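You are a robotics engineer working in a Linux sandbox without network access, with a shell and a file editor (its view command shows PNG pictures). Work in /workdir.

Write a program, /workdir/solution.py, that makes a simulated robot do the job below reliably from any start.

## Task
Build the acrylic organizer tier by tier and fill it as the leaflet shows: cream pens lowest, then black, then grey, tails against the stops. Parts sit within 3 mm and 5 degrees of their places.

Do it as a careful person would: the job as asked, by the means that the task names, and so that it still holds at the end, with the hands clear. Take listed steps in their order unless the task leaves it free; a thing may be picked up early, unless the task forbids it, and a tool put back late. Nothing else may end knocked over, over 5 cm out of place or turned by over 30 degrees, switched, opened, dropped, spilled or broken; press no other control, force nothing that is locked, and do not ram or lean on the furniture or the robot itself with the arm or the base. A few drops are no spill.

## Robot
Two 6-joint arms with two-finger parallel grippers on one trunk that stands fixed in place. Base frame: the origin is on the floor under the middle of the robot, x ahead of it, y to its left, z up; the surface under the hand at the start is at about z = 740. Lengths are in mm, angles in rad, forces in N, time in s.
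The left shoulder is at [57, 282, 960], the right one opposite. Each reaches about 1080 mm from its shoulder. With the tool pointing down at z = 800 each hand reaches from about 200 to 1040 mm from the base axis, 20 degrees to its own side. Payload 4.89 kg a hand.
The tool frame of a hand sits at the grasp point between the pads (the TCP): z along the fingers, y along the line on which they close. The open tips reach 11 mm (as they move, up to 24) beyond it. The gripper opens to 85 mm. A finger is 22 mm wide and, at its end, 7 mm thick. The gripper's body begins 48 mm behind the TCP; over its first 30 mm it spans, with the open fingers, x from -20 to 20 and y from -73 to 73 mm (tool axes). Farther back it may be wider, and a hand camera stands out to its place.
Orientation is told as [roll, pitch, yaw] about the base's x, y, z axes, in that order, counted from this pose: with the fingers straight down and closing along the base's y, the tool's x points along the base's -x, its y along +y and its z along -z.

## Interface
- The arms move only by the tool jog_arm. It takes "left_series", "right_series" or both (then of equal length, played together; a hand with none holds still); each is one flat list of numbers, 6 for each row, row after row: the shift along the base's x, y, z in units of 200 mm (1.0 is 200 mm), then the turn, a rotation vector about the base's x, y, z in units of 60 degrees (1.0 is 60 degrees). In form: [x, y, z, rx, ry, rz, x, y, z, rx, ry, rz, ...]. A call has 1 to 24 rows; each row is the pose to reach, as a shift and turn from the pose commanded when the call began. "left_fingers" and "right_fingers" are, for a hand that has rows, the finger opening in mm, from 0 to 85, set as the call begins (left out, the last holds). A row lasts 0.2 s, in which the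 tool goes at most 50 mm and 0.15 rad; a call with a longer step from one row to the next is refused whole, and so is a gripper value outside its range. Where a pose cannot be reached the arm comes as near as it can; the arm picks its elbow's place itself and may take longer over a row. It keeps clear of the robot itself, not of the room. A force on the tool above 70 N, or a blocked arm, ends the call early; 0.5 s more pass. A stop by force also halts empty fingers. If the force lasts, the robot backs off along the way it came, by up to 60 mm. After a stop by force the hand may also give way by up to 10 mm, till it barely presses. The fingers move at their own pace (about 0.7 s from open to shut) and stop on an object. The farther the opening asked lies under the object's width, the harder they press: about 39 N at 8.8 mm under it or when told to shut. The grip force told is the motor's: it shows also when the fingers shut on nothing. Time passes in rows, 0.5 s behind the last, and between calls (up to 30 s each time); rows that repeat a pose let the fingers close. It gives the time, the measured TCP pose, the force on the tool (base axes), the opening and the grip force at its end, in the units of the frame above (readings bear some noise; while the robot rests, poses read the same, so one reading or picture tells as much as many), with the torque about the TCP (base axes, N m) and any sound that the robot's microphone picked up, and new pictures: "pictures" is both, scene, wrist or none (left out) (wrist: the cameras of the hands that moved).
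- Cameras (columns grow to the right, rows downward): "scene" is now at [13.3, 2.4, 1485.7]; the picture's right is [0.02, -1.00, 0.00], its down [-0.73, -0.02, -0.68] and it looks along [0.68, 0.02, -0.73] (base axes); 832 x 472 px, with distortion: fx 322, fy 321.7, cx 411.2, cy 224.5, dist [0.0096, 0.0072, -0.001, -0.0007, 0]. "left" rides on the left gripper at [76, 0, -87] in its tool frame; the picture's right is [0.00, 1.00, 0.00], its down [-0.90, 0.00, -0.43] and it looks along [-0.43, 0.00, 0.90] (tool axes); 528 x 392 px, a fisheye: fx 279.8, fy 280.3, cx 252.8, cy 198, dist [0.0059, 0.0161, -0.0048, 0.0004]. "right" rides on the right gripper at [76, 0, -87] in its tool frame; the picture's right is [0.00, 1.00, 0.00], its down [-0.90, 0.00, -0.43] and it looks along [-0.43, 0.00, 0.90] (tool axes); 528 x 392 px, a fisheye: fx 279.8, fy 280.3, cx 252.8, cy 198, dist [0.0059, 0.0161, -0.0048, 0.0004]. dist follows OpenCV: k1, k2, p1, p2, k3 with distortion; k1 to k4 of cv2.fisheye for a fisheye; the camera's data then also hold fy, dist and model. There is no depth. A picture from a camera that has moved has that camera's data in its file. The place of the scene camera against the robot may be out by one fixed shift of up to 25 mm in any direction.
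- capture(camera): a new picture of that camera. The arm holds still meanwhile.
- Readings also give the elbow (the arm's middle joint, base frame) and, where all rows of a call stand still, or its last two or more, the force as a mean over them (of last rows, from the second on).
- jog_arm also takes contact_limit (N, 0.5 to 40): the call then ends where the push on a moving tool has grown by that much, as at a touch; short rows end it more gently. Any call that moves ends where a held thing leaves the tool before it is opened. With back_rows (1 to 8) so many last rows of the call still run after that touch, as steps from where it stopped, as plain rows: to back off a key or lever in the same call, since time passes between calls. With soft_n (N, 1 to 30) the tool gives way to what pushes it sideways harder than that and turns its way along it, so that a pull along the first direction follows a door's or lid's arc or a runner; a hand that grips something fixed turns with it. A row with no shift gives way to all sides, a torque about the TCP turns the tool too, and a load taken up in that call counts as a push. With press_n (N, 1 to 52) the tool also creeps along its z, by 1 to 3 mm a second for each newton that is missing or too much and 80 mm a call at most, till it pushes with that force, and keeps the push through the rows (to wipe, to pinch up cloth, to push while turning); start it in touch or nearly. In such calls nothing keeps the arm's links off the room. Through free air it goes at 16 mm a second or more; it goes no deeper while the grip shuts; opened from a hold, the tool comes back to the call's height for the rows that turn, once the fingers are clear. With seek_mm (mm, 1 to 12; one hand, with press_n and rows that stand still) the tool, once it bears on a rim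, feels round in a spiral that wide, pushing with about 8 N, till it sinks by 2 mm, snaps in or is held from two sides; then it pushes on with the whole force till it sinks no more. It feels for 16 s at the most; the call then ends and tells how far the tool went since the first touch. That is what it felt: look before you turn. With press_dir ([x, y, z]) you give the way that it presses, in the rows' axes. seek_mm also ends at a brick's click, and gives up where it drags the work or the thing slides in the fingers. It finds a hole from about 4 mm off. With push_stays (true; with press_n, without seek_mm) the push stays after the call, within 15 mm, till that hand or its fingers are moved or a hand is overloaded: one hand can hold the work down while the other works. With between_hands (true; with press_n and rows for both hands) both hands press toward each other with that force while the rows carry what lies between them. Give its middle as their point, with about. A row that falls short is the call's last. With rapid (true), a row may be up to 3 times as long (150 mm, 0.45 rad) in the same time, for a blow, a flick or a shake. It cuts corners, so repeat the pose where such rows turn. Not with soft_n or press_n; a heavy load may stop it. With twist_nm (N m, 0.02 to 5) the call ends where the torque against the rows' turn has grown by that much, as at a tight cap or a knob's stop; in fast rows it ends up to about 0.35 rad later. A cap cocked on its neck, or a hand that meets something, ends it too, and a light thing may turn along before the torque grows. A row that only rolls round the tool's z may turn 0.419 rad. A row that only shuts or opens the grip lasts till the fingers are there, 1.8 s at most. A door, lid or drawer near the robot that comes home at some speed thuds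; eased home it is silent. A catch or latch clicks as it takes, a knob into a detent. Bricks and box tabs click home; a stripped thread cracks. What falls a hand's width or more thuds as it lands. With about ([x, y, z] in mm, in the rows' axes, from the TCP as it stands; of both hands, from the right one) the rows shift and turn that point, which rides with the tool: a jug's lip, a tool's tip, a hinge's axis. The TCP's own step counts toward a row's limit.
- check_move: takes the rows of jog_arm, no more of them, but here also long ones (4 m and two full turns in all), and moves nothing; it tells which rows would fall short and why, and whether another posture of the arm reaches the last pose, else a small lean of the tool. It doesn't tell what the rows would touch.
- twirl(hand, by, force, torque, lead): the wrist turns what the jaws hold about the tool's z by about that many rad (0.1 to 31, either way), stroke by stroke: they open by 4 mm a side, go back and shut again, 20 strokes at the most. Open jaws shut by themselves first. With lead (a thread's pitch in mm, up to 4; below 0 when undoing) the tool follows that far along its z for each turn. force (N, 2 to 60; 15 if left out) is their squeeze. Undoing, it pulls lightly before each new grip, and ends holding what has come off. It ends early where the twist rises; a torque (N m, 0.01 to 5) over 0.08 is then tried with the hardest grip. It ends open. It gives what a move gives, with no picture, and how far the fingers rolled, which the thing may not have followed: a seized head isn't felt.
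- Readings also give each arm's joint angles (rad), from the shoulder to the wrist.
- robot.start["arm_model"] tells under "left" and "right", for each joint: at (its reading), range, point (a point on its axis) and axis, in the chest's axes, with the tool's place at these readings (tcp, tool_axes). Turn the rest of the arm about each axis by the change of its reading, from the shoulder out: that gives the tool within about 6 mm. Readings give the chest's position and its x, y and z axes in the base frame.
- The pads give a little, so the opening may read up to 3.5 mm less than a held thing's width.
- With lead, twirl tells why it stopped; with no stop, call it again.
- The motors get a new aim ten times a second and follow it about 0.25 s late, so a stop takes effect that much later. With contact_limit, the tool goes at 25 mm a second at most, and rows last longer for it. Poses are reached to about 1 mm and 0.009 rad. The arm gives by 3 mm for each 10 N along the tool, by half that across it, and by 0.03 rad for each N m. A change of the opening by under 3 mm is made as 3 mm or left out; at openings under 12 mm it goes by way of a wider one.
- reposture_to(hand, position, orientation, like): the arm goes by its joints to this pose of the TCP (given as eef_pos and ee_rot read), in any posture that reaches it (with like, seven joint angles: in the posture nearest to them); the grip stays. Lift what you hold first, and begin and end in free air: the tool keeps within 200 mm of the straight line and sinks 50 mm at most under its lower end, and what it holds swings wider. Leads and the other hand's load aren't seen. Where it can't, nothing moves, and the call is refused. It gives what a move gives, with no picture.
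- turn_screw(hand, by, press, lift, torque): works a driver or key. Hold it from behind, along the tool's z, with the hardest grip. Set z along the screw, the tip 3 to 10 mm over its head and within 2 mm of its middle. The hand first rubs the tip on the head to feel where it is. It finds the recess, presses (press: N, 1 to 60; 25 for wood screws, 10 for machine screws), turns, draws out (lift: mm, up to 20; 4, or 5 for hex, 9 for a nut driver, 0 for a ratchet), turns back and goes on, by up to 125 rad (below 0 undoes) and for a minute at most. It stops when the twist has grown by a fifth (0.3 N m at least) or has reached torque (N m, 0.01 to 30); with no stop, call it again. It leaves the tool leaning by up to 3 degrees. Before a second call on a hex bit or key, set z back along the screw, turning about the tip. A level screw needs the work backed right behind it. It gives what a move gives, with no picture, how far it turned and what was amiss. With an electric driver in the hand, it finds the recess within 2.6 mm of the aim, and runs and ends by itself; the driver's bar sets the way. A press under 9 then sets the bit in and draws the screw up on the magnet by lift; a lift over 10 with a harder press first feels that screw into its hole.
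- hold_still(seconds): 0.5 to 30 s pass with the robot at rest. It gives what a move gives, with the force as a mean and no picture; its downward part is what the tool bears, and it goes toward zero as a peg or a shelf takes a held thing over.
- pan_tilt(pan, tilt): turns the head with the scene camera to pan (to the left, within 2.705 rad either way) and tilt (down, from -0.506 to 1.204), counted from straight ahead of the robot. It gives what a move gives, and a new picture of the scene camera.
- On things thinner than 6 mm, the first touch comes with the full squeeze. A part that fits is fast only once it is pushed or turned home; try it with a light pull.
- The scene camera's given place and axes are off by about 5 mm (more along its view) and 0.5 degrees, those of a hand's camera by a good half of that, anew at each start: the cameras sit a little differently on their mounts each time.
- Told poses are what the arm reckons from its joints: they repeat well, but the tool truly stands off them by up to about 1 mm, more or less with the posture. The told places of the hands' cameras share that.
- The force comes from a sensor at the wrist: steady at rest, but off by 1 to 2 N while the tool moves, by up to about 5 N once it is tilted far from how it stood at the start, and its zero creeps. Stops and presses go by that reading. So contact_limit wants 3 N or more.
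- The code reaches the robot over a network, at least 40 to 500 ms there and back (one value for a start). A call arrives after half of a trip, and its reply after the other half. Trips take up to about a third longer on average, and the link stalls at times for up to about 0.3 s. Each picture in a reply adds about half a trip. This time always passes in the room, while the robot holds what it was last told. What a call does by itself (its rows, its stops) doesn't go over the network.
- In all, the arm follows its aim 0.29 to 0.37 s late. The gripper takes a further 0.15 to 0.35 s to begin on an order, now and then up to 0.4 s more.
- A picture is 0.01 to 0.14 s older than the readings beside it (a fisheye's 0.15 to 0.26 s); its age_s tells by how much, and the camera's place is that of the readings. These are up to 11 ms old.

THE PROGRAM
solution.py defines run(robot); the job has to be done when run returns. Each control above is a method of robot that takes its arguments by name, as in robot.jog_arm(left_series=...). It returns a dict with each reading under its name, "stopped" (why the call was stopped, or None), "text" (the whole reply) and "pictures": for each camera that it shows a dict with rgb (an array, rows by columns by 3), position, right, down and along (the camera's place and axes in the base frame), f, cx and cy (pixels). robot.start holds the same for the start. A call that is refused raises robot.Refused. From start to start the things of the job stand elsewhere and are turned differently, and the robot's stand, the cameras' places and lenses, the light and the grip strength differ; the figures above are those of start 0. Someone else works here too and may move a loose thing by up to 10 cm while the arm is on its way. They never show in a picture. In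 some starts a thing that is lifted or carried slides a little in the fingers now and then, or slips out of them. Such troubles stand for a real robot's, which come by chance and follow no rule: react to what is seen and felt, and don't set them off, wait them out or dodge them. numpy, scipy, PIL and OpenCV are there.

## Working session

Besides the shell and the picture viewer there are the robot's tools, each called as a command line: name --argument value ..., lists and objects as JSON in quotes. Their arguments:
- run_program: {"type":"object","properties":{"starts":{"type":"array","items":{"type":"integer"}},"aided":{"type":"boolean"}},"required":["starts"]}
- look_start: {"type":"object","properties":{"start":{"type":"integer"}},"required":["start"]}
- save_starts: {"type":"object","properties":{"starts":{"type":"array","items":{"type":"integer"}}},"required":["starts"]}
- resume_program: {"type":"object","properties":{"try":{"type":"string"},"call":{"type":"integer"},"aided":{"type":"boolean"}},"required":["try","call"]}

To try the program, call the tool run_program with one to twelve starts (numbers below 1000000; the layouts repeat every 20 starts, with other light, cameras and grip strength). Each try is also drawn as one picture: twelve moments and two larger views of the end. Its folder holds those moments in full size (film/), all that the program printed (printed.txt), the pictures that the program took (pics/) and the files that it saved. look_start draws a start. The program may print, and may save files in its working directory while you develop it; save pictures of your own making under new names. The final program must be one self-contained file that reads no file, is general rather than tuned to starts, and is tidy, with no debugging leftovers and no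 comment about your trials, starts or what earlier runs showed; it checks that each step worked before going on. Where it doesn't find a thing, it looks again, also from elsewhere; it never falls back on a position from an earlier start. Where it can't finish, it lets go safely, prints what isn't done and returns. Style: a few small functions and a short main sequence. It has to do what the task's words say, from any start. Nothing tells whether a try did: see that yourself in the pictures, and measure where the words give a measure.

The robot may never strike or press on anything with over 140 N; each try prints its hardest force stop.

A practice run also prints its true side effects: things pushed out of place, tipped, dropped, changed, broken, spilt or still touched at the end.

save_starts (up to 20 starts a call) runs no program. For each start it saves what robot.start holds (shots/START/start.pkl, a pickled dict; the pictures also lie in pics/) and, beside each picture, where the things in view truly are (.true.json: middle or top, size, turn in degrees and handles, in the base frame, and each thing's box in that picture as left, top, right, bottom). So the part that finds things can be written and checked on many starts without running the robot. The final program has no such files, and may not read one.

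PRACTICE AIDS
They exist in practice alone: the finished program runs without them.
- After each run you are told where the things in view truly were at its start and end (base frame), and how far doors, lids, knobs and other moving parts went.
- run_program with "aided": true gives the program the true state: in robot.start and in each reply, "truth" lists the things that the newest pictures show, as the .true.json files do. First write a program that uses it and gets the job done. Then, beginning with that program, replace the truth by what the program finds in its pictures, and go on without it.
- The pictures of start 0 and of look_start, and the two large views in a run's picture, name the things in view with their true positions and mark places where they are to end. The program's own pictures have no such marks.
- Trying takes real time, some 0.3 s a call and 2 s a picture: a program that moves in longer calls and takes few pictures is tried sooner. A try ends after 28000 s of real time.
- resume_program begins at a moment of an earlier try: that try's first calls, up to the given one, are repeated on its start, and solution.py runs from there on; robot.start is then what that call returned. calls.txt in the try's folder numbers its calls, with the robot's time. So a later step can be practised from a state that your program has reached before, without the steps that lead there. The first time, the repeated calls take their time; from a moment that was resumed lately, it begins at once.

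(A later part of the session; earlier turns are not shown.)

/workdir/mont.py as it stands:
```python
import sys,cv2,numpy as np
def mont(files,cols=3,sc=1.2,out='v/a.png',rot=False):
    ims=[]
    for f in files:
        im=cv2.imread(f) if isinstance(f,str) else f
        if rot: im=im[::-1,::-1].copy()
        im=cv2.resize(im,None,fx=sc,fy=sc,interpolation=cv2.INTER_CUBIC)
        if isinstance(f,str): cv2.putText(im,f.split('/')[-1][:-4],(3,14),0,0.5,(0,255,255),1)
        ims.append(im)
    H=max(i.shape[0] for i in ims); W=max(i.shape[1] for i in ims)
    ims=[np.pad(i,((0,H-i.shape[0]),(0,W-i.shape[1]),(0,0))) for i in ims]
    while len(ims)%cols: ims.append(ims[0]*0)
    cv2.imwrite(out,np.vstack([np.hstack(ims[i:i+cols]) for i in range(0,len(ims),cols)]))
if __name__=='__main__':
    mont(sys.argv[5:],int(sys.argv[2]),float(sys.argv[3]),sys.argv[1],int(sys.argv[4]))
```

```bash
cd /workdir; ls; wc -l proto.py t1.py lib.py geo.py mont.py d1.py; cat proto.py
```

```text
d1.py
g1.py
g2.pkl
g2.py
geo.py
lib.py
mont.py
mot.py
pics
proto.py
runs
shots
solution.py
start0
t1.py
t2.py
v
  160 proto.py
   76 t1.py
   41 lib.py
   86 geo.py
   15 mont.py
   25 d1.py
  403 total
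import cv2
import numpy as np
from scipy.spatial.transform import Rotation

def pose(x=0., y=0., z=0., yaw=0., pitch=0., roll=0.):
    T = np.eye(4)
    T[:3, :3] = Rotation.from_euler('xyz', [roll, pitch, yaw], degrees=True).as_matrix()
    T[:3, 3] = x, y, z
    return T
def twist(v):
    T = np.eye(4); T[:3, :3] = Rotation.from_rotvec(v[3:]).as_matrix(); T[:3, 3] = v[:3]; return T
def untwist(T): return np.r_[T[:3, 3], Rotation.from_matrix(T[:3, :3]).as_rotvec()]
inv = np.linalg.inv
def apply(T, p): return p @ T[:3, :3].T + T[:3, 3]
def yaw_of(T): return np.degrees(np.arctan2(-T[0, 1], T[1, 1]))
def wrap(a): return (a + 180) % 360 - 180
def unit(v): return v / (np.linalg.norm(v, axis=-1, keepdims=True) + 1e-9)
def fmt(T): return np.round(np.r_[T[:3,3], Rotation.from_matrix(T[:3,:3]).as_euler('xyz',degrees=True)],2).tolist()
DOWN = pose(pitch=180)

def prism(outline, y0, y1):
    a = np.array([(x, y0, z) for x, z in outline], float); b = np.roll(a, -1, 0)
    n = unit(np.cross(b - a, [0, 1, 0])) * -1; d = np.array([0, y1 - y0, 0.]); ey = np.array([0, 1., 0])
    return [e for i in range(len(a)) for e in ((a[i], b[i], n[i], -ey), (a[i] + d, b[i] + d, n[i], ey), (a[i], a[i] + d, n[i], n[i - 1]))]
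def block(x, y0, y1, z0, z1): return prism([(-x, z0), (x, z0), (x, z1), (-x, z1)], y0, y1)
SLOTS = (-39, -13, 13, 39)
def comb(y0, y1, z, floor):
    notch = [(9.5, 8), (6.5, 5), (6.5, 0), (-6.5, 0), (-6.5, 5), (-9.5, 8)]
    top = [(c + dx, z + floor + dz) for c in SLOTS[::-1] for dx, dz in notch]
    return prism([(-52, z), (52, z), (52, z + floor + 8)] + top + [(-52, z + floor + 8)], y0, y1)
def combs(z): return comb(-46.1, -34.1, z, 15) + comb(22.9, 28.9, z, 5.9) + block(52, 50, 56, z, z + 21.9)
class Shape:
    def __init__(self, edges, rods=(), solids=()):
        rows = []
        for a, b, n1, n2, r in [(*e, 0) for e in edges] + [(np.array(a,float), np.array(b,float), np.zeros(3), np.zeros(3), s * r) for a, b, r in rods for s in (-1, 1)]:
            L = np.linalg.norm(b - a); d = (b - a) / L
            if L > 4:
                for t in np.linspace(1.5, L - 1.5, max(2, int(L / 2.5))): rows.append(np.r_[a + d * t, d, n1, n2, r])
        self.rows = np.array(rows); self.solids = list(solids)
    def outline(self, eye):
        p, d, n1, n2 = (self.rows[:, i:i + 3] for i in (0, 3, 6, 9)); r = self.rows[:, 12]
        v = unit(eye - p); c1, c2 = (v * n1).sum(1), (v * n2).sum(1)
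        seen = (np.maximum(c1, c2) > .1) | (r != 0)
        return (p + unit(np.cross(d, v)) * r[:, None])[seen], d[seen]
def pins(xs, z0, z1): return [((x, y, z0), (x, y, z1), 3) for x in xs for y in (-36, 36)]
def deck_solids(z): return [((-52,-46,z),(52,-34,z+15)),((-52,23,z),(52,29,z+6)),((-52,50,z),(52,56,z+22))]
BOARD, RH, PL = 17.3, 37.5, 3.
BASE = Shape([e for e in block(83.6, -62.9, 62.9, 0, BOARD) if min(e[0][2],e[1][2])>1] + combs(BOARD), pins((-70, 70), BOARD + 1, BOARD + 8), deck_solids(BOARD))
REST = Shape([e for e in block(79, -56, 56, 0, PL) if min(e[0][2],e[1][2])>1] + combs(PL), (), deck_solids(PL))
RISER = Shape(block(6, -52, 52, 0, RH), pins((0,), RH + 1, RH + 11), [((-6,-52,0),(6,52,RH))])
RAIL = Shape(block(6, -52, 52, 0, 23.5), (), [((-6,-52,0),(6,52,23.5))])
PEN = Shape([], [((0, -68, 0), (0, 68, 0), 5.9)], [((-4,-69,-4),(4,69,4))])
ends=[]
for s in (-1,1):
    for a in np.radians(np.arange(-50,51,12.5)):
        for up in (1,-1):
            n=np.array([np.sin(a),0,up*np.cos(a)])
            ends.append(np.r_[n*5.4+[0,s*68.7,0],np.cross(n,[0,1,0]),n,0,s,0,0])
PEN.rows=np.vstack([PEN.rows,ends])

class View:
    def __init__(self, pic, hand):
        self.pic, self.hand, self.tool, self.gap = pic, hand, hand.at.copy(), hand.gap
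        self.told = np.eye(4); self.told[:3] = np.c_[pic['right'], pic['down'], pic['along'], pic['position']]
        hand.seen.append(untwist(inv(pose(76,0,-87,90,0,-25.5)) @ inv(self.tool) @ self.told)); self.tool = self.told @ inv(pose(76,0,-87,90,0,-25.5) @ twist(np.mean(hand.seen, 0)))
        self.image = cv2.GaussianBlur(pic['rgb'].astype(np.float32), (0, 0), .6)
    @property
    def camera(self): return self.told @ self.hand.mount
    def pixels(self, q):
        r = np.hypot(q[..., 0], q[..., 1]) + 1e-9; t = np.arctan2(r, q[..., 2])
        s = t * np.polyval([*self.pic['dist'][::-1], 1], t * t) / r
        return q[..., :2] * s[..., None] * [self.pic['f'], self.pic['fy']] + [self.pic['cx'], self.pic['cy']]
    def gripper(self):
        g = self.gap / 2; tip = reach(self.gap)
        return [(self.tool, b) for s in (1, -1) for b in (np.sort([(-13, s * (g - 1.5), tip - 40), (13, s * (g + 12), tip + 1.5)], 0), np.sort([(-20, s * (g+1), -60), (20, s * (g + 35), tip - 36)], 0))] + [(self.tool, ((-40, -45, -120), (40, 45, -48)))]
def reach(gap): return 24.4 - 57.15 + np.sqrt(57.15 ** 2 - (gap / 2 - 5) ** 2)
def hidden(eye, points, solids):
    out = np.zeros(len(points), bool)
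    for T, (lo, hi) in solids:
        Ti = inv(T); o = apply(Ti, eye); d = apply(Ti, points) - o + 1e-9
        a, b = (np.add(lo, .4) - o) / d, (np.subtract(hi, .4) - o) / d
        near, far = np.minimum(a, b).max(1), np.maximum(a, b).min(1)
        out |= (near < far) & (near < .99) & (far > 0)
    return out
def matches(view, shape, T, span, others):
    C = inv(view.camera) @ T
    p, d = shape.outline(inv(C)[:3, 3])
    uv = view.pixels(apply(C, p))
    keep = ~hidden(view.camera[:3, 3], apply(T, p), view.gripper() + others + [(T, b) for b in shape.solids]) & (uv > 4).all(1) & (uv < np.array(view.image.shape[1::-1]) - 5).all(1)
    p, d, uv = p[keep], d[keep], uv[keep]
    if len(p) == 0: return p, uv, uv, np.zeros(0)
    t = unit(view.pixels(apply(C, p + d * .5)) - uv); n = t[:, ::-1] * [1, -1]
    s = np.arange(-span - 1, span + 1.01, .25)
    g = (uv[:, None, None] + s[:, None, None] * n[:, None, None] + np.array([-1, 0, 1])[:, None] * t[:, None, None]).astype(np.float32).reshape(len(p), -1, 2)
    v = cv2.remap(view.image, g, None, cv2.INTER_CUBIC).reshape(len(p), len(s), 3, 3).mean(2)
    gr = np.linalg.norm(v[:, 4:] - v[:, :-4], axis=2); s = s[3:-3]
    a, b, c = gr[:, :-2], gr[:, 1:-1], gr[:, 2:]
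    i = np.arange(len(p)), (np.sqrt(b) * (b > a) * (b >= c) * np.exp(-.5 * (s / span) ** 2)).argmax(1)
    off = s[i[1]] + .125 * np.clip((a - c)[i] / np.minimum((a - 2 * b + c)[i], -1e-6), -1, 1)
    return p, uv + n * off[:, None], n, b[i] * (b[i] > a[i]) * (b[i] >= c[i])
def fit(views, parts, T0, sigma, others=(), spans=(5, 3, 2, 1.5), calibrate=False):
    T = T0.copy(); w0 = 1 / np.r_[sigma[:3], np.radians(sigma[3:]), 5, 5, 5, .01, .01, .01] ** 2
    n = 12 if calibrate else 6
    for span in spans:
        found = [(v, L, *matches(v, s, T @ L, span, list(others) + [(T @ M, b) for s2, M in parts if M is not L for b in s2.solids])) for v in views for s, L in parts]
        for _ in range(3):
            H = np.diag(w0); rhs = -w0 * np.r_[untwist(inv(T0) @ T), untwist(views[0].hand.mount)]; good = []
            for v, L, p, uv, nrm, strength in found:
                p = apply(L, p); C = inv(v.camera) @ T; q = apply(C, p); at = v.pixels(q)
                g = np.stack([((v.pixels(q + e * .01) - at) * nrm).sum(1) * 100 for e in np.eye(3)], 1)
                r = ((uv - at) * nrm).sum(1); go = g @ C[:3, :3]
                J = np.c_[go, np.cross(p, go), -g, -np.cross(q, g)]
                w = strength ** 2 / (strength ** 2 + 36) / (1 + (r / max(.4, span / 4)) ** 2) ** 2
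                H = H + (J.T * w) @ J; rhs = rhs + J.T @ (w * r); good.append((abs(r) < .8) & (strength > 3))
            x = np.linalg.solve(H[:n, :n], rhs[:n]); T = T @ twist(x[:6])
            if calibrate: views[0].hand.mount = views[0].hand.mount @ twist(x[6:])
    good = np.concatenate(good)
    return T, (round(float(good.mean()), 2) if len(good) else 0, len(good))

class Hand:
    def __init__(self, robot, side):
        self.robot, self.side, self.mount, self.seen = robot, side, np.eye(4), []
        self.axis = np.array(robot.start['arm_model'][side]['point'][0][:2]); self.read(robot.start); self.aim = self.at
    def read(self, reply):
        self.reply = reply
        r, p, y = np.degrees(reply[self.side + '_ee_rot'])
        self.at = pose(*reply[self.side + '_eef_pos'], y, p, r) @ DOWN
        self.gap = reply[self.side + '_finger_gap']; self.force = reply[self.side + '_ft_force']
    def heading(self, T):
        d = T[:2, 3] - self.axis
        return np.degrees(np.arctan2(d[1], d[0]) + np.sign(self.axis[1]) * np.arcsin(134 / np.hypot(*d)))
    def wrist(self, T): return wrap(yaw_of(T) - self.heading(T))
    def move(self, goal, step=35, hold=0, fingers=None, **options):
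        A = self.aim; self.aim = goal; y0, y1 = (self.wrist(T) + self.heading(T) for T in (A, goal))
        t0, t1 = (untwist(pose(yaw=-y) @ T @ inv(DOWN))[3:] for y, T in ((y0, A), (y1, goal)))
        d = goal[:3, 3] - A[:3, 3]
        n = int(max(1, np.ceil(np.linalg.norm(d) / step), np.ceil((np.radians(abs(y1 - y0)) + np.linalg.norm(t1 - t0)) / .135)))
        path = [pose(*(A[:3, 3] + d * k), y0 + (y1 - y0) * k) @ twist(np.r_[0, 0, 0, t0 + (t1 - t0) * k]) @ DOWN for k in np.arange(1, n + 1) / n] + [goal] * hold
        if fingers is not None: options[self.side + '_fingers'] = float(fingers)
        for i in range(0, len(path), 22):
            rows = [np.r_[(T[:3, 3] - A[:3, 3]) / 200, untwist(T @ inv(A))[3:] * 3 / np.pi] for T in path[i:i + 22]]
            self.read(self.robot.jog_arm(**{self.side + '_series': np.ravel(rows).tolist()}, **options))
            if self.reply['stopped']:
                print('   stopped:', self.reply['stopped'][:130], self.reply['clock'], fmt(self.at), self.gap, self.force); self.aim = self.at; return False
            A = path[min(i + 21, len(path) - 1)]
        return True
    def grip(self, gap, hold=0): return self.move(self.aim, fingers=gap, hold=hold)
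    def look(self):
        reply = self.robot.capture(camera=self.side)
        if self.side + '_eef_pos' in reply: self.read(reply)
        self.truth = reply.get('truth'); watch(self.truth)
        return View(reply['pictures'][self.side], self)
known = {}
def watch(truth):
    for t in truth or []:
        k = known.setdefault(t['name'], [])
        if not any(np.linalg.norm(np.subtract(t['centre'], c)) < 2.5 for c in k):
            k.append(t['centre'])
            if known.get('on'): print('      TRUTH', t['name'], t['centre'], t['yaw'], t['tilt'])
```

```bash
cd /workdir; cat t1.py; cat lib.py; cat mont.py; cat d1.py
```

```text
I=np.eye(4)
FLAT=[20,20,2,.3,.3,10]
def calib(h,B):
    views=[]
    x,y=B[:2,3]
    for dx,dy,dz,yaw,pitch in ((0,0,120,0,0),(0,0,120,-100,0),(0,0,120,100,0),(40,0,110,0,25)):
        h.move(pose(x+dx,y+dy,757+dz,yaw,pitch)@DOWN,hold=1); v=h.look(); views.append(v)
    B=truepose(h,'organizer base',B)
    B,q=fit(views,[(BASE,I)],B,[20,20,.01,.01,.01,10],spans=(10,8,6,4,3,2,1.5,1.5),calibrate=True)
    print('calib',fmt(B),q,fmt(h.mount))
    return B
def truepose(h,n,P):
    c=[pose(*t['centre'][:2],t['foot_top_z'][0],t['yaw']) for t in h.truth if t['name']==n]
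    if not c: return P
    T=min(c,key=lambda T:np.linalg.norm(T[:3,3]-P[:3,3]))
    if np.linalg.norm(T[:3,3]-P[:3,3])>3: print('!!! MOVED',n,fmt(P),fmt(T)); return T
    return P
def up(T,dz): return pose(z=dz)@T
def overview(h):
    h.grip(85); h.move(up(h.aim,1000-h.aim[2,3]),hold=2); h.look(); h.robot.capture(camera='scene')
def do(h,shape,P,grasp,opening,slot,stack,B,name):
    slots=[slot,slot@pose(yaw=180)] if shape in (RISER,RAIL) else [slot]
    G,slot=min([(G,S) for G in (grasp,grasp@pose(yaw=180)) for S in slots],key=lambda o:max(abs(h.wrist(P@o[0])),abs(h.wrist(B@o[1]@o[0]))))
    h.move(pose(*h.aim[:2,3],930,yaw_of(h.aim))@DOWN)
    h.move(pose(*P[:2,3],930,yaw_of(P@G))@DOWN)
    h.move(up(P@G,60),hold=1,fingers=opening); v=h.look()
    P2,q=fit([v],[(shape,I)],P,[5,5,.3,.1,.01,3]); print(name,h.reply['clock'],'seen',fmt(P2),q); P=P2
    if q[0]<.5: print('!!! NOT SEEN'); overview(h); return B,False
    h.move(up(P@G,25)); h.move(P@G,step=5,hold=1,contact_limit=6)
    h.grip(0)
    if h.gap<8: print('!!! EMPTY',h.gap); overview(h); return B,False
    held=inv(h.at)@P
    sg=[3,3,3,3,.01,.3] if shape is not REST else [3,1,3,1,3,1]
    ok=h.move(up(h.aim,30),step=10,hold=1); v=h.look()
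    T,q=fit([v],[(shape,I)],v.tool@held,sg); print(' inhand',fmt(inv(v.tool@held)@T),q,h.gap,h.force)
    held=inv(v.tool)@T
    goal=B@slot@inv(held)
    if not(ok and h.move(up(h.aim,930-h.aim[2,3])) and h.move(up(goal,930-goal[2,3])) and h.move(up(goal,25),hold=1)) or h.gap<8:
        print('!!! LOST',h.reply['text']); h.look(); overview(h); return B,False
    v=h.look(); B=truepose(h,'organizer base',B)
    T,q=fit([v],[(shape,I)],v.tool@held,sg); print(' inhand',fmt(inv(v.tool@held)@T),q,h.gap)
    B2,q=fit([v],stack,B,[20,20,.5,.1,.1,10],[(T,b) for b in shape.solids]); print(' base',fmt(inv(B)@B2),q)
    goal=B2@slot@inv(inv(v.tool)@T)
    h.move(up(goal,16))
    ok=h.move(up(goal,0.3 if shape is PEN else -.5),step=2,hold=1,contact_limit=6); print(' down',fmt(inv(goal)@h.at),h.force,h.gap)
    h.grip(19 if shape is not REST else 81,2)
    h.move(up(h.aim,60),step=15,hold=1); v=h.look()
    B3,q=fit([v],stack,B2,[20,20,.5,.1,.1,10],[(B2@slot,b) for b in shape.solids]); T,q2=fit([v],[(shape,I)],B3@slot,[3,3,1,1,.01,3],[(B3@L,b) for s,L in stack for b in s.solids]); print(' placed',fmt(inv(B3@slot)@T),q2,'base',fmt(inv(B2)@B3),q)
    stack.append((shape,slot)); return B3,True
def park(h):
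    h.move(up(h.aim,1000-h.aim[2,3])); h.move(pose(480,np.sign(h.axis[1])*420,1000)@DOWN,fingers=85)
def run(robot):
    L,R=Hand(robot,'left'),Hand(robot,'right')
    tr=robot.start['truth']; watch(tr); known['on']=True
    def get(n): return [pose(*t['centre'][:2],t['foot_top_z'][0],t['yaw']) for t in tr if t['name']==n]
    B=get('organizer base')[0]; risers=get('acrylic riser'); rests=get('acrylic pen rest')
    rails=[r@pose(180) for r in rests]
    c=get('calligraphy pen')[0]@pose(z=6,yaw=180)
    def pen(row,col,flip): return c@pose((col-2)*28,row*156,0,180*flip)
    pens=[[pen(0,1,0),pen(0,3,0),pen(1,0,1),pen(1,5,0)],[pen(0,0,0),pen(0,4,1),pen(1,2,0),pen(1,4,0)],[pen(0,2,0),pen(0,5,0),pen(1,1,0),pen(1,3,1)]]
    park(R); B=calib(L,B); park(L); B=calib(R,B)
    stack=[(BASE,I)]
    for tier in range(3):
        z=18+tier*42
        for P,x in zip(pens[tier],SLOTS):
            slot=pose(x,29,z+5.15,roll=-8.2)@pose(0,-50.8,6)
            B,ok=do(R,PEN,P,pose(0,8,24.4-7,90)@DOWN,22,slot,stack,B,'pen')
        park(R)
        for x in (-70,70):
            if tier<2: B,ok=do(L,RISER,risers.pop(),pose(0,0,RH-18+24.4,90)@DOWN,24,pose(x,0,z),stack,B,'riser')
            else: B,ok=do(L,RAIL,rails.pop(),pose(0,0,6+24.4,90)@DOWN,24,pose(x,0,z),stack,B,'rail')
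            if not ok: return
        if tier<2: B,ok=do(L,REST,rests.pop(),pose(0,-8.6,6+14.3)@DOWN,83,pose(0,0,z+38),stack,B,'rest')
        if not ok: return
        park(L)
import numpy as np, cv2, json
from scipy.spatial.transform import Rotation as Rot
def load(path):
    c=json.load(open(path.replace('.png','.json')))
    for k in ('position','right','down','along','dist'): c[k]=np.array(c[k],float)
    c['rgb']=cv2.imread(path)[:,:,::-1].copy()
    return c
def axes(c): return np.array([c['right'],c['down'],c['along']])
def project(c,P):
    P=np.asarray(P,float); q=(P-c['position'])@axes(c).T
    x,y,z=q[...,0],q[...,1],q[...,2]; k=c['dist']
    if c['model']=='fisheye':
        r=np.hypot(x,y)+1e-9; t=np.arctan2(r,z); t2=t*t
        s=t*(1+t2*(k[0]+t2*(k[1]+t2*(k[2]+t2*k[3]))))/r
        u,v=x*s,y*s
    else:
        x,y=x/z,y/z; r2=x*x+y*y; s=1+r2*(k[0]+r2*(k[1]+r2*k[4]))
        u=x*s+2*k[2]*x*y+k[3]*(r2+2*x*x); v=y*s+k[2]*(r2+2*y*y)+2*k[3]*x*y
    return np.stack([c['cx']+c['f']*u,c['cy']+c['fy']*v],-1)
def ray(c,px):
    px=np.asarray(px,float).reshape(-1,1,2); K=np.array([[c['f'],0,c['cx']],[0,c['fy'],c['cy']],[0,0,1]])
    n=(cv2.fisheye.undistortPoints(px,K,c['dist']) if c['model']=='fisheye' else cv2.undistortPoints(px,K,c['dist'])).reshape(-1,2)
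    d=np.c_[n,np.ones(len(n))]@axes(c)
    return d/np.linalg.norm(d,axis=1)[:,None]
def onz(c,px,z):
    d=ray(c,px); return c['position']+d*((z-c['position'][2])/d[:,2])[:,None]
def pose(p,yaw=0):
    T=np.eye(4); T[:3,:3]=Rot.from_euler('z',yaw,degrees=True).as_matrix(); T[:3,3]=p; return T
def rect(c,T,ax,val,r1,r2,res=5,grid=10):
    a=np.arange(r1[0],r1[1],1/res); b=np.arange(r2[1],r2[0],-1/res)
    A,B=np.meshgrid(a,b); o=[i for i in range(3) if i!=ax]
    P=np.zeros(A.shape+(3,)); P[...,o[0]]=A; P[...,o[1]]=B; P[...,ax]=val
    uv=project(c,P@T[:3,:3].T+T[:3,3]).astype(np.float32)
    im=cv2.remap(np.ascontiguousarray(c['rgb'][:,:,::-1]),uv[...,0],uv[...,1],cv2.INTER_CUBIC)
    if grid:
        for x in range(int(np.ceil(r1[0]/grid))*grid,int(r1[1]),grid):
            for y in range(int(np.ceil(r2[0]/grid))*grid,int(r2[1]),grid):
                cv2.circle(im,(int((x-r1[0])*res),int((r2[1]-y)*res)),1,(0,0,255),-1)
            cv2.putText(im,str(x),(int((x-r1[0])*res)-8,12),0,0.35,(0,255,255),1)
        for y in range(int(np.ceil(r2[0]/grid))*grid,int(r2[1]),grid): cv2.putText(im,str(y),(0,int((r2[1]-y)*res)+4),0,0.35,(0,255,255),1)
    return im
import sys,cv2,numpy as np
def mont(files,cols=3,sc=1.2,out='v/a.png',rot=False):
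    ims=[]
    for f in files:
        im=cv2.imread(f) if isinstance(f,str) else f
        if rot: im=im[::-1,::-1].copy()
        im=cv2.resize(im,None,fx=sc,fy=sc,interpolation=cv2.INTER_CUBIC)
        if isinstance(f,str): cv2.putText(im,f.split('/')[-1][:-4],(3,14),0,0.5,(0,255,255),1)
        ims.append(im)
    H=max(i.shape[0] for i in ims); W=max(i.shape[1] for i in ims)
    ims=[np.pad(i,((0,H-i.shape[0]),(0,W-i.shape[1]),(0,0))) for i in ims]
    while len(ims)%cols: ims.append(ims[0]*0)
    cv2.imwrite(out,np.vstack([np.hstack(ims[i:i+cols]) for i in range(0,len(ims),cols)]))
if __name__=='__main__':
    mont(sys.argv[5:],int(sys.argv[2]),float(sys.argv[3]),sys.argv[1],int(sys.argv[4]))
from proto import *
import lib
from mont import mont
class H: pass
def mk(path,mount,M,gap):
    c=lib.load(path); h=H(); h.mount=mount; h.gap=gap
    told=np.eye(4); told[:3]=np.c_[c['right'],c['down'],c['along'],c['position']]; h.at=told@inv(M)
    return View(c,h)
def strip(v,T,z,xr=(-25,25),yr=(-80,80),res=6):
    X,Y=np.meshgrid(np.arange(*xr,1/res),np.arange(*yr,1/res),indexing='ij'); P=np.stack([X,Y,X*0+z],-1)
    uv=v.pixels(apply(inv(v.camera)@T,P)).astype(np.float32)
    im=cv2.remap(v.pic['rgb'][:,:,::-1].copy(),uv,None,cv2.INTER_CUBIC)
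    for x in (-6,0,6):
        for y in (-69,-50,-30,-20,0,20,30,50,69): cv2.circle(im,(int((y-yr[0])*res),int((x-xr[0])*res)),1,(0,0,255),-1)
    return im
if __name__=='__main__':
    m=pose(.33,2.9,-1.32,-.09,-.07,-.25); M=pose(76.7,.3,-86.8,89.92,0,-25.47)
    P='runs/004_start4/pics/'; out=[]
    for n,T in ((44,pose(406.2,-269,756,-90.8)),(94,pose(562.2,-243,756,89.2)),(217,pose(406.5,-241,756,-90.8)),(375,pose(406,-297,756,-90.8))):
        v=mk(P+f'{n:03d}_right.png',m,M,22); out.append(strip(v,T,0))
        print(fit([v],[(PEN,np.eye(4))],T,[5,5,1,.3,.01,3])[1])
    for n,T in ((50,pose(0,8,17.4,90)@DOWN),(100,pose(0,8,17.4,-90)@DOWN),(222,pose(0,8,17.4,90)@DOWN),(226,pose(0,8,17.4,90)@DOWN)):
        v=mk(P+f'{n:03d}_right.png',m,M,12); out.append(strip(v,v.tool@inv(T),0))
    mont(out,2,1)
    print(PEN.rows[-3:].round(2), PEN.rows.shape)
```

```bash
cd /workdir; for s in 0 1 2 3 5 7; do echo == $s; grep -nE '!!!|stopped|calib' runs/006_start$s/printed.txt | cut -c1-230; done; ls runs/006_start0 runs/006_start0/film; head -30 runs/006_start0/calls.txt | cut -c1-200
```

```text
== 0
1:calib [698.8, 79.53, 740.0, 0.0, 0.0, -179.86] (0.88, 3289) [-2.89, -1.1, -4.87, -0.16, 0.2, 0.03]
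2:calib [696.99, 79.23, 740.0, 0.0, 0.0, 179.13] (0.88, 3373) [0.98, -2.3, -1.39, -0.46, -0.26, 0.81]
4:   stopped: stopped in row 5 (right hand): the force on the tool changed by as much as was asked; the commanded pose now lies on the row's lin 54.0 [602.9, -187.0, 787.4, -167.91, 4.7, -150.21] 22.4 [1.1, -0.6, 1.4]
5:!!! EMPTY 0.0
21:   stopped: stopped in row 9 (right hand): the force on the tool changed by as much as was asked; the commanded pose now lies on the row's lin 107.8 [682.7, 89.3, 792.4, -179.89, 6.7, -91.36] 12.0 [-0.1, -0.3, 2.9]
112:   stopped: stopped in row 10 (left hand): the force on the tool changed by as much as was asked; the commanded pose now lies on the row's lin 386.7 [626.2, 81.2, 850.5, 179.94, 0.4, 89.19] 12.0 [-0.6, -0.6, -1.2]
== 1
1:calib [505.37, 180.21, 740.0, 0.0, 0.0, 23.93] (0.83, 3248) [-2.72, 0.34, -5.54, -0.04, 0.35, -0.6]
2:calib [506.94, 178.69, 740.0, 0.0, 0.0, 23.32] (0.84, 3218) [1.43, -3.08, -4.64, 0.19, -0.03, -0.08]
45:   stopped: stopped in row 8 (left hand): the force on the tool changed by as much as was asked; the commanded pose now lies on the row's line 180.9 [439.9, 149.6, 810.1, 179.77, -0.11, 113.08] 12.0 [0.6, -0.6, 1.0]
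64:   stopped: stopped in row 6 (left hand): the force on the tool changed by as much as was asked; the commanded pose now lies on the row's line 231.1 [506.4, 171.9, 828.0, 179.6, 0.29, -156.51] 75.2 [1.7, -0.3, 0.0]
76:   stopped: stopped in row 4 (right hand): the force on the tool changed by as much as was asked; the commanded pose now lies on the row's lin 260.9 [472.4, 155.4, 857.9, -179.83, -9.17, -67.01] 11.5 [-1.2, -0.3, 2.2]
81:!!! NOT SEEN
88:   stopped: stopped in row 4 (right hand): the force on the tool changed by as much as was asked; the commanded pose now lies on the row's lin 296.1 [519.9, 175.8, 851.8, -179.48, -9.11, -67.3] 12.0 [-0.5, -0.2, 0.7]
98:   stopped: stopped in row 9 (right hand): the force on the tool changed by as much as was asked; the commanded pose now lies on the row's lin 323.5 [545.9, 185.3, 839.6, 179.31, -10.49, -66.78] 12.0 [-0.1, 0.1, 1.4]
108:   stopped: stopped in row 3 (left hand): the force on the tool changed by as much as was asked; the commanded pose now lies on the row's line 351.2 [441.4, 150.2, 864.7, -179.2, -0.29, 112.91] 12.0 [0.6, -0.5, 2.5]
127:   stopped: stopped in row 3 (left hand): the force on the tool changed by as much as was asked; the commanded pose now lies on the row's line 400.2 [507.0, 171.2, 881.5, 179.89, 1.49, -156.34] 74.8 [1.4, 0.1, 2.0]
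157:   stopped: stopped in row 9 (right hand): the force on the tool changed by as much as was asked; the commanded pose now lies on the row's lin 484.8 [521.3, 173.1, 882.7, 179.6, -8.59, -66.9] 12.0 [-1.4, -0.1, 1.6]
== 2
1:calib [587.8, 101.02, 740.0, 0.0, -0.0, -103.66] (0.77, 3313) [0.65, -0.94, -4.75, -0.27, 0.45, 0.17]
2:calib [587.76, 101.31, 740.0, 0.0, -0.0, -103.93] (0.83, 3281) [-0.22, 0.59, -0.89, 0.2, -0.08, 0.5]
111:   stopped: stopped in row 10 (left hand): the force on the tool changed by as much as was asked; the commanded pose now lies on the row's lin 361.8 [607.2, 172.6, 849.9, -179.48, -0.8, 166.02] 12.0 [0.1, 0.0, 0.9]
121:   stopped: stopped in row 8 (left hand): the force on the tool changed by as much as was asked; the commanded pose now lies on the row's line 384.6 [572.4, 37.0, 854.4, -179.48, -0.52, 165.91] 12.0 [-0.3, -0.7, -0.4]
131:   stopped: stopped in row 8 (left hand): the force on the tool changed by as much as was asked; the commanded pose now lies on the row's line 410.4 [580.5, 107.8, 866.6, -179.89, -0.29, -103.97] 74.8 [-0.1, -0.8, 0.1]
== 3
1:calib [477.37, 123.5, 740.0, 0.0, -0.0, -75.46] (0.86, 3258) [-0.26, 0.82, 6.11, -0.11, 0.02, -0.49]
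2:calib [475.74, 123.82, 740.0, 0.0, -0.0, -76.3] (0.87, 3309) [0.6, -1.56, -5.62, -0.11, -0.05, 0.23]
108:   stopped: stopped in row 10 (left hand): the force on the tool changed by as much as was asked; the commanded pose now lies on the row's lin 434.2 [459.7, 194.1, 843.6, -179.43, -0.29, -166.13] 12.0 [-0.4, 0.2, 0.2]
152:!!! NOT SEEN
== 5
1:calib [666.61, 118.75, 740.0, -0.0, -0.0, -4.38] (0.42, 3202) [6.73, 5.64, -0.89, 1.31, -1.43, -0.76]
2:calib [666.25, 119.15, 740.0, 0.0, -0.0, -5.81] (0.91, 3219) [2.34, 3.41, 1.2, 0.16, -0.23, 0.98]
4:   stopped: stopped in row 5 (right hand): the force on the tool changed by as much as was asked; the commanded pose now lies on the row's lin 56.9 [507.7, -119.3, 787.4, -169.11, 4.47, -157.31] 22.0 [0.3, 0.0, 1.5]
5:!!! EMPTY 0.0
39:   stopped: stopped in row 8 (left hand): the force on the tool changed by as much as was asked; the commanded pose now lies on the row's line 174.3 [592.7, 129.1, 810.4, 179.2, 0.52, 83.23] 12.1 [0.3, -0.5, 1.2]
49:   stopped: stopped in row 10 (left hand): the force on the tool changed by as much as was asked; the commanded pose now lies on the row's lin 201.9 [732.9, 110.0, 807.9, 179.89, -1.2, 83.57] 12.1 [0.6, -0.8, 0.3]
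54:!!! NOT SEEN
== 7
1:calib [639.84, -12.36, 740.0, 0.0, -0.0, -104.32] (0.89, 3285) [-0.08, -0.54, -0.08, -0.32, 0.08, -0.15]
2:calib [639.1, -14.2, 740.0, 0.0, -0.0, -104.69] (0.9, 3284) [1.31, -0.89, -2.33, 0.02, -0.01, 0.0]
27:   stopped: stopped in row 9 (right hand): the force on the tool changed by as much as was asked; the commanded pose now lies on the row's lin 125.9 [624.7, -23.6, 792.4, 180.0, 8.25, -14.42] 12.0 [-0.5, 0.4, 0.9]
77:!!! NOT SEEN
runs/006_start0:
calls.txt
film
film.png
pics
printed.txt
solution.py

runs/006_start0/film:
00_0s.png
01_26s.png
02_60s.png
03_83s.png
04_108s.png
05_136s.png
06_189s.png
07_237s.png
08_299s.png
09_369s.png
10_508s.png
11_589s.png
1 1.1 s jog_arm
2 3.0 s jog_arm
3 5.5 s jog_arm
4 5.6 s capture
5 9.2 s jog_arm
6 9.3 s capture
7 14.5 s jog_arm
8 16.2 s jog_arm
9 16.3 s capture
10 20.7 s jog_arm
11 20.8 s capture
12 22.8 s jog_arm
13 26.1 s jog_arm
14 30.2 s jog_arm
15 30.3 s capture
16 33.9 s jog_arm
17 34.0 s capture
18 39.2 s jog_arm
19 40.9 s jog_arm
20 41.0 s capture
21 44.4 s jog_arm
22 44.5 s capture
23 46.5 s jog_arm
24 49.0 s jog_arm
25 51.1 s jog_arm
26 51.2 s capture
27 52.4 s jog_arm
28 54.0 s jog_arm
29 55.5 s jog_arm
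30 57.4 s jog_arm
```

```bash
cd /workdir; sed -n 1,30p runs/006_start0/printed.txt | cut -c1-150; echo ...;  sed -n 135,200p runs/006_start0/printed.txt | cut -c1-150
```

```text
calib [698.8, 79.53, 740.0, 0.0, 0.0, -179.86] (0.88, 3289) [-2.89, -1.1, -4.87, -0.16, 0.2, 0.03]
calib [696.99, 79.23, 740.0, 0.0, 0.0, 179.13] (0.88, 3373) [0.98, -2.3, -1.39, -0.46, -0.26, 0.81]
pen 51.1 seen [607.54, -187.07, 756.01, -0.0, -0.0, -88.37] (0.87, 127)
   stopped: stopped in row 5 (right hand): the force on the tool changed by as much as was asked; the commanded pose now lies on the row's lin 54.0 [6
!!! EMPTY 0.0
pen 65.0 seen [608.25, -242.99, 755.95, -0.01, -0.0, -88.46] (0.79, 126)
      TRUTH sign pen [609.0, -243.0, 786.0] 91.0 90
 inhand [-0.56, 0.4, 0.97, -0.51, -0.0, -0.03] (0.59, 75) 12.0 [-0.2, 0.5, 0.4]
      TRUTH sign pen [709.0, 98.0, 801.0] -1.0 82
 inhand [0.1, 0.1, -0.8, 0.61, 0.0, -0.19] (0.75, 75) 12.0
 base [0.49, -0.23, 0.14, 0.02, -0.01, 0.03] (0.87, 411)
 down [-0.71, 0.21, -0.78, -0.08, 0.14, 0.03] [1.6, 0.3, 1.0] 12.0
      TRUTH sign pen [709.0, 98.0, 776.0] -1.0 82
 placed [0.28, 0.54, 0.1, -0.07, -0.0, -0.52] (0.89, 126) base [1.94, 0.05, -0.23, 0.03, -0.0, -0.6] (0.89, 532)
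pen 91.3 seen [761.81, -153.56, 756.0, 0.0, 0.0, 91.01] (0.76, 135)
      TRUTH sign pen [763.0, -154.0, 786.0] -89.0 90
 inhand [0.01, 0.16, 1.49, -0.99, -0.0, -0.08] (0.85, 59) 12.0 [0.2, 0.0, -0.2]
      TRUTH sign pen [683.0, 100.0, 800.0] -1.0 83
 inhand [0.16, 0.15, 1.94, -0.18, -0.0, -0.02] (0.76, 58) 12.0
 base [-0.05, -0.09, 0.16, -0.0, -0.04, 0.03] (0.89, 660)
   stopped: stopped in row 9 (right hand): the force on the tool changed by as much as was asked; the commanded pose now lies on the row's lin 107.8 [
 down [1.08, -0.02, -3.44, 0.16, 0.07, 0.13] [-0.1, -0.3, 2.9] 12.0
      TRUTH sign pen [685.0, 100.0, 777.0] 0.0 82
 placed [-0.4, 0.41, 0.15, 0.31, 0.0, -0.1] (0.82, 126) base [-0.92, 0.23, -0.21, 0.01, -0.07, -0.1] (0.8, 848)
pen 117.4 seen [766.25, -292.86, 756.02, 0.0, 0.0, -88.75] (0.95, 126)
      TRUTH sign pen [767.0, -293.0, 787.0] 91.0 90
 inhand [-0.96, 0.74, -1.46, 1.22, 0.0, -0.18] (0.79, 71) 12.0 [0.3, -0.4, -0.4]
      TRUTH sign pen [656.0, 100.0, 802.0] -1.0 81
 inhand [0.18, 0.07, 0.47, -0.17, -0.0, -0.11] (0.84, 63) 12.0
 base [0.06, 0.52, 0.28, -0.01, -0.07, -0.08] (0.72, 555)
...
 inhand [-1.21, 0.21, 0.07, -0.01, 0.0, 0.0] (0.43, 60) 12.0 [0.1, 0.5, 0.3]
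 inhand [-0.47, 0.28, -0.37, 0.4, 0.0, -0.11] (0.94, 63) 12.0
 base [0.22, 0.29, -0.18, -0.02, 0.02, 0.15] (0.56, 1590)
 down [0.37, -0.1, -0.62, 0.15, -0.08, -0.18] [-0.2, 0.4, 1.8] 11.6
 placed [-0.43, -0.63, -0.14, -0.02, -0.0, -0.06] (0.9, 126) base [0.03, -0.14, 0.12, -0.03, 0.04, -0.1] (0.67, 1986)
pen 484.1 seen [762.31, -182.96, 756.0, 0.0, -0.0, -87.58] (0.53, 126)
 inhand [-1.44, -0.05, 0.89, -0.64, -0.0, -0.07] (0.54, 61) 12.0 [-0.5, 0.1, -0.3]
 inhand [-0.05, 0.25, -0.84, 0.79, 0.0, -0.03] (0.94, 62) 12.0
 base [0.01, 0.39, 0.53, -0.04, -0.08, -0.03] (0.65, 1538)
 down [0.56, -0.07, -0.03, -0.08, -0.32, -0.33] [-0.2, -1.0, 0.8] 12.0
 placed [-0.74, -0.58, -0.19, 0.05, 0.0, -0.12] (0.89, 126) base [-0.09, 0.13, -0.45, -0.01, -0.01, 0.02] (0.65, 1954)
pen 510.0 seen [764.2, -238.03, 755.97, 0.0, 0.0, 91.8] (0.62, 135)
 inhand [1.23, -0.21, 0.41, -0.47, -0.0, -0.07] (0.76, 58) 12.0 [-0.2, -0.2, 0.6]
 inhand [0.08, -0.2, -0.11, -0.81, -0.0, -0.11] (0.88, 59) 12.0
 base [-0.48, 0.59, -0.42, 0.09, -0.1, 0.11] (0.64, 2177)
 down [-0.47, 0.61, -1.04, 0.12, -0.33, -0.1] [-0.8, -0.6, 3.1] 12.0
 placed [0.57, -0.15, -0.06, -0.27, -0.0, -0.05] (0.86, 126) base [0.18, -0.08, 0.14, 0.07, -0.03, -0.04] (0.66, 2375)
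      TRUTH calligraphy pen [739.0, 103.0, 867.0] 14.0 101
rail 540.2 seen [748.05, 197.08, 744.04, 0.01, 0.0, -91.33] (0.98, 112)
      TRUTH acrylic pen rest [695.0, 78.0, 851.0] 179.0 0
      TRUTH technical pen [708.0, 98.0, 818.0] -1.0 82
      TRUTH technical pen [656.0, 99.0, 819.0] -3.0 82
      TRUTH calligraphy pen [716.0, 232.0, 786.0] 148.0 125
 inhand [-1.1, -0.33, -0.17, 0.37, 0.0, -0.03] (0.86, 58) 12.0 [-0.7, 1.1, -1.0]
      TRUTH calligraphy pen [780.0, 248.0, 750.0] 35.0 90
 inhand [-0.07, 0.08, -0.83, -0.62, -0.0, -0.01] (1.0, 58) 12.0
 base [-0.22, 0.61, 0.59, -0.1, 0.12, 0.76] (0.46, 1823)
 down [0.51, 0.35, -0.04, 0.01, 0.25, 0.07] [-0.4, 0.5, -0.4] 12.0
 placed [-0.01, -0.98, -0.49, -0.31, -0.0, -0.71] (0.94, 112) base [-0.94, -0.12, 0.33, -0.09, 0.22, 0.65] (0.61, 2196)
rail 565.3 seen [611.98, 200.08, 744.02, 0.0, 0.0, -91.19] (0.99, 112)
 inhand [-0.62, -0.35, -0.61, -0.01, -0.0, 0.09] (1.0, 58) 12.0 [-0.7, 1.0, -1.4]
 inhand [-0.07, 0.16, -0.31, -0.14, 0.0, 0.04] (1.0, 58) 12.0
 base [-0.09, -0.41, -0.32, -0.05, 0.18, 0.01] (0.59, 1965)
 down [0.5, -0.06, 0.3, 0.12, 0.06, -0.15] [-0.4, 0.4, -0.8] 12.0
 placed [-0.38, -0.81, -0.13, 0.07, -0.0, 0.43] (1.0, 112) base [-0.19, -0.59, -0.25, -0.09, 0.09, -0.16] (0.64, 2291)
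```

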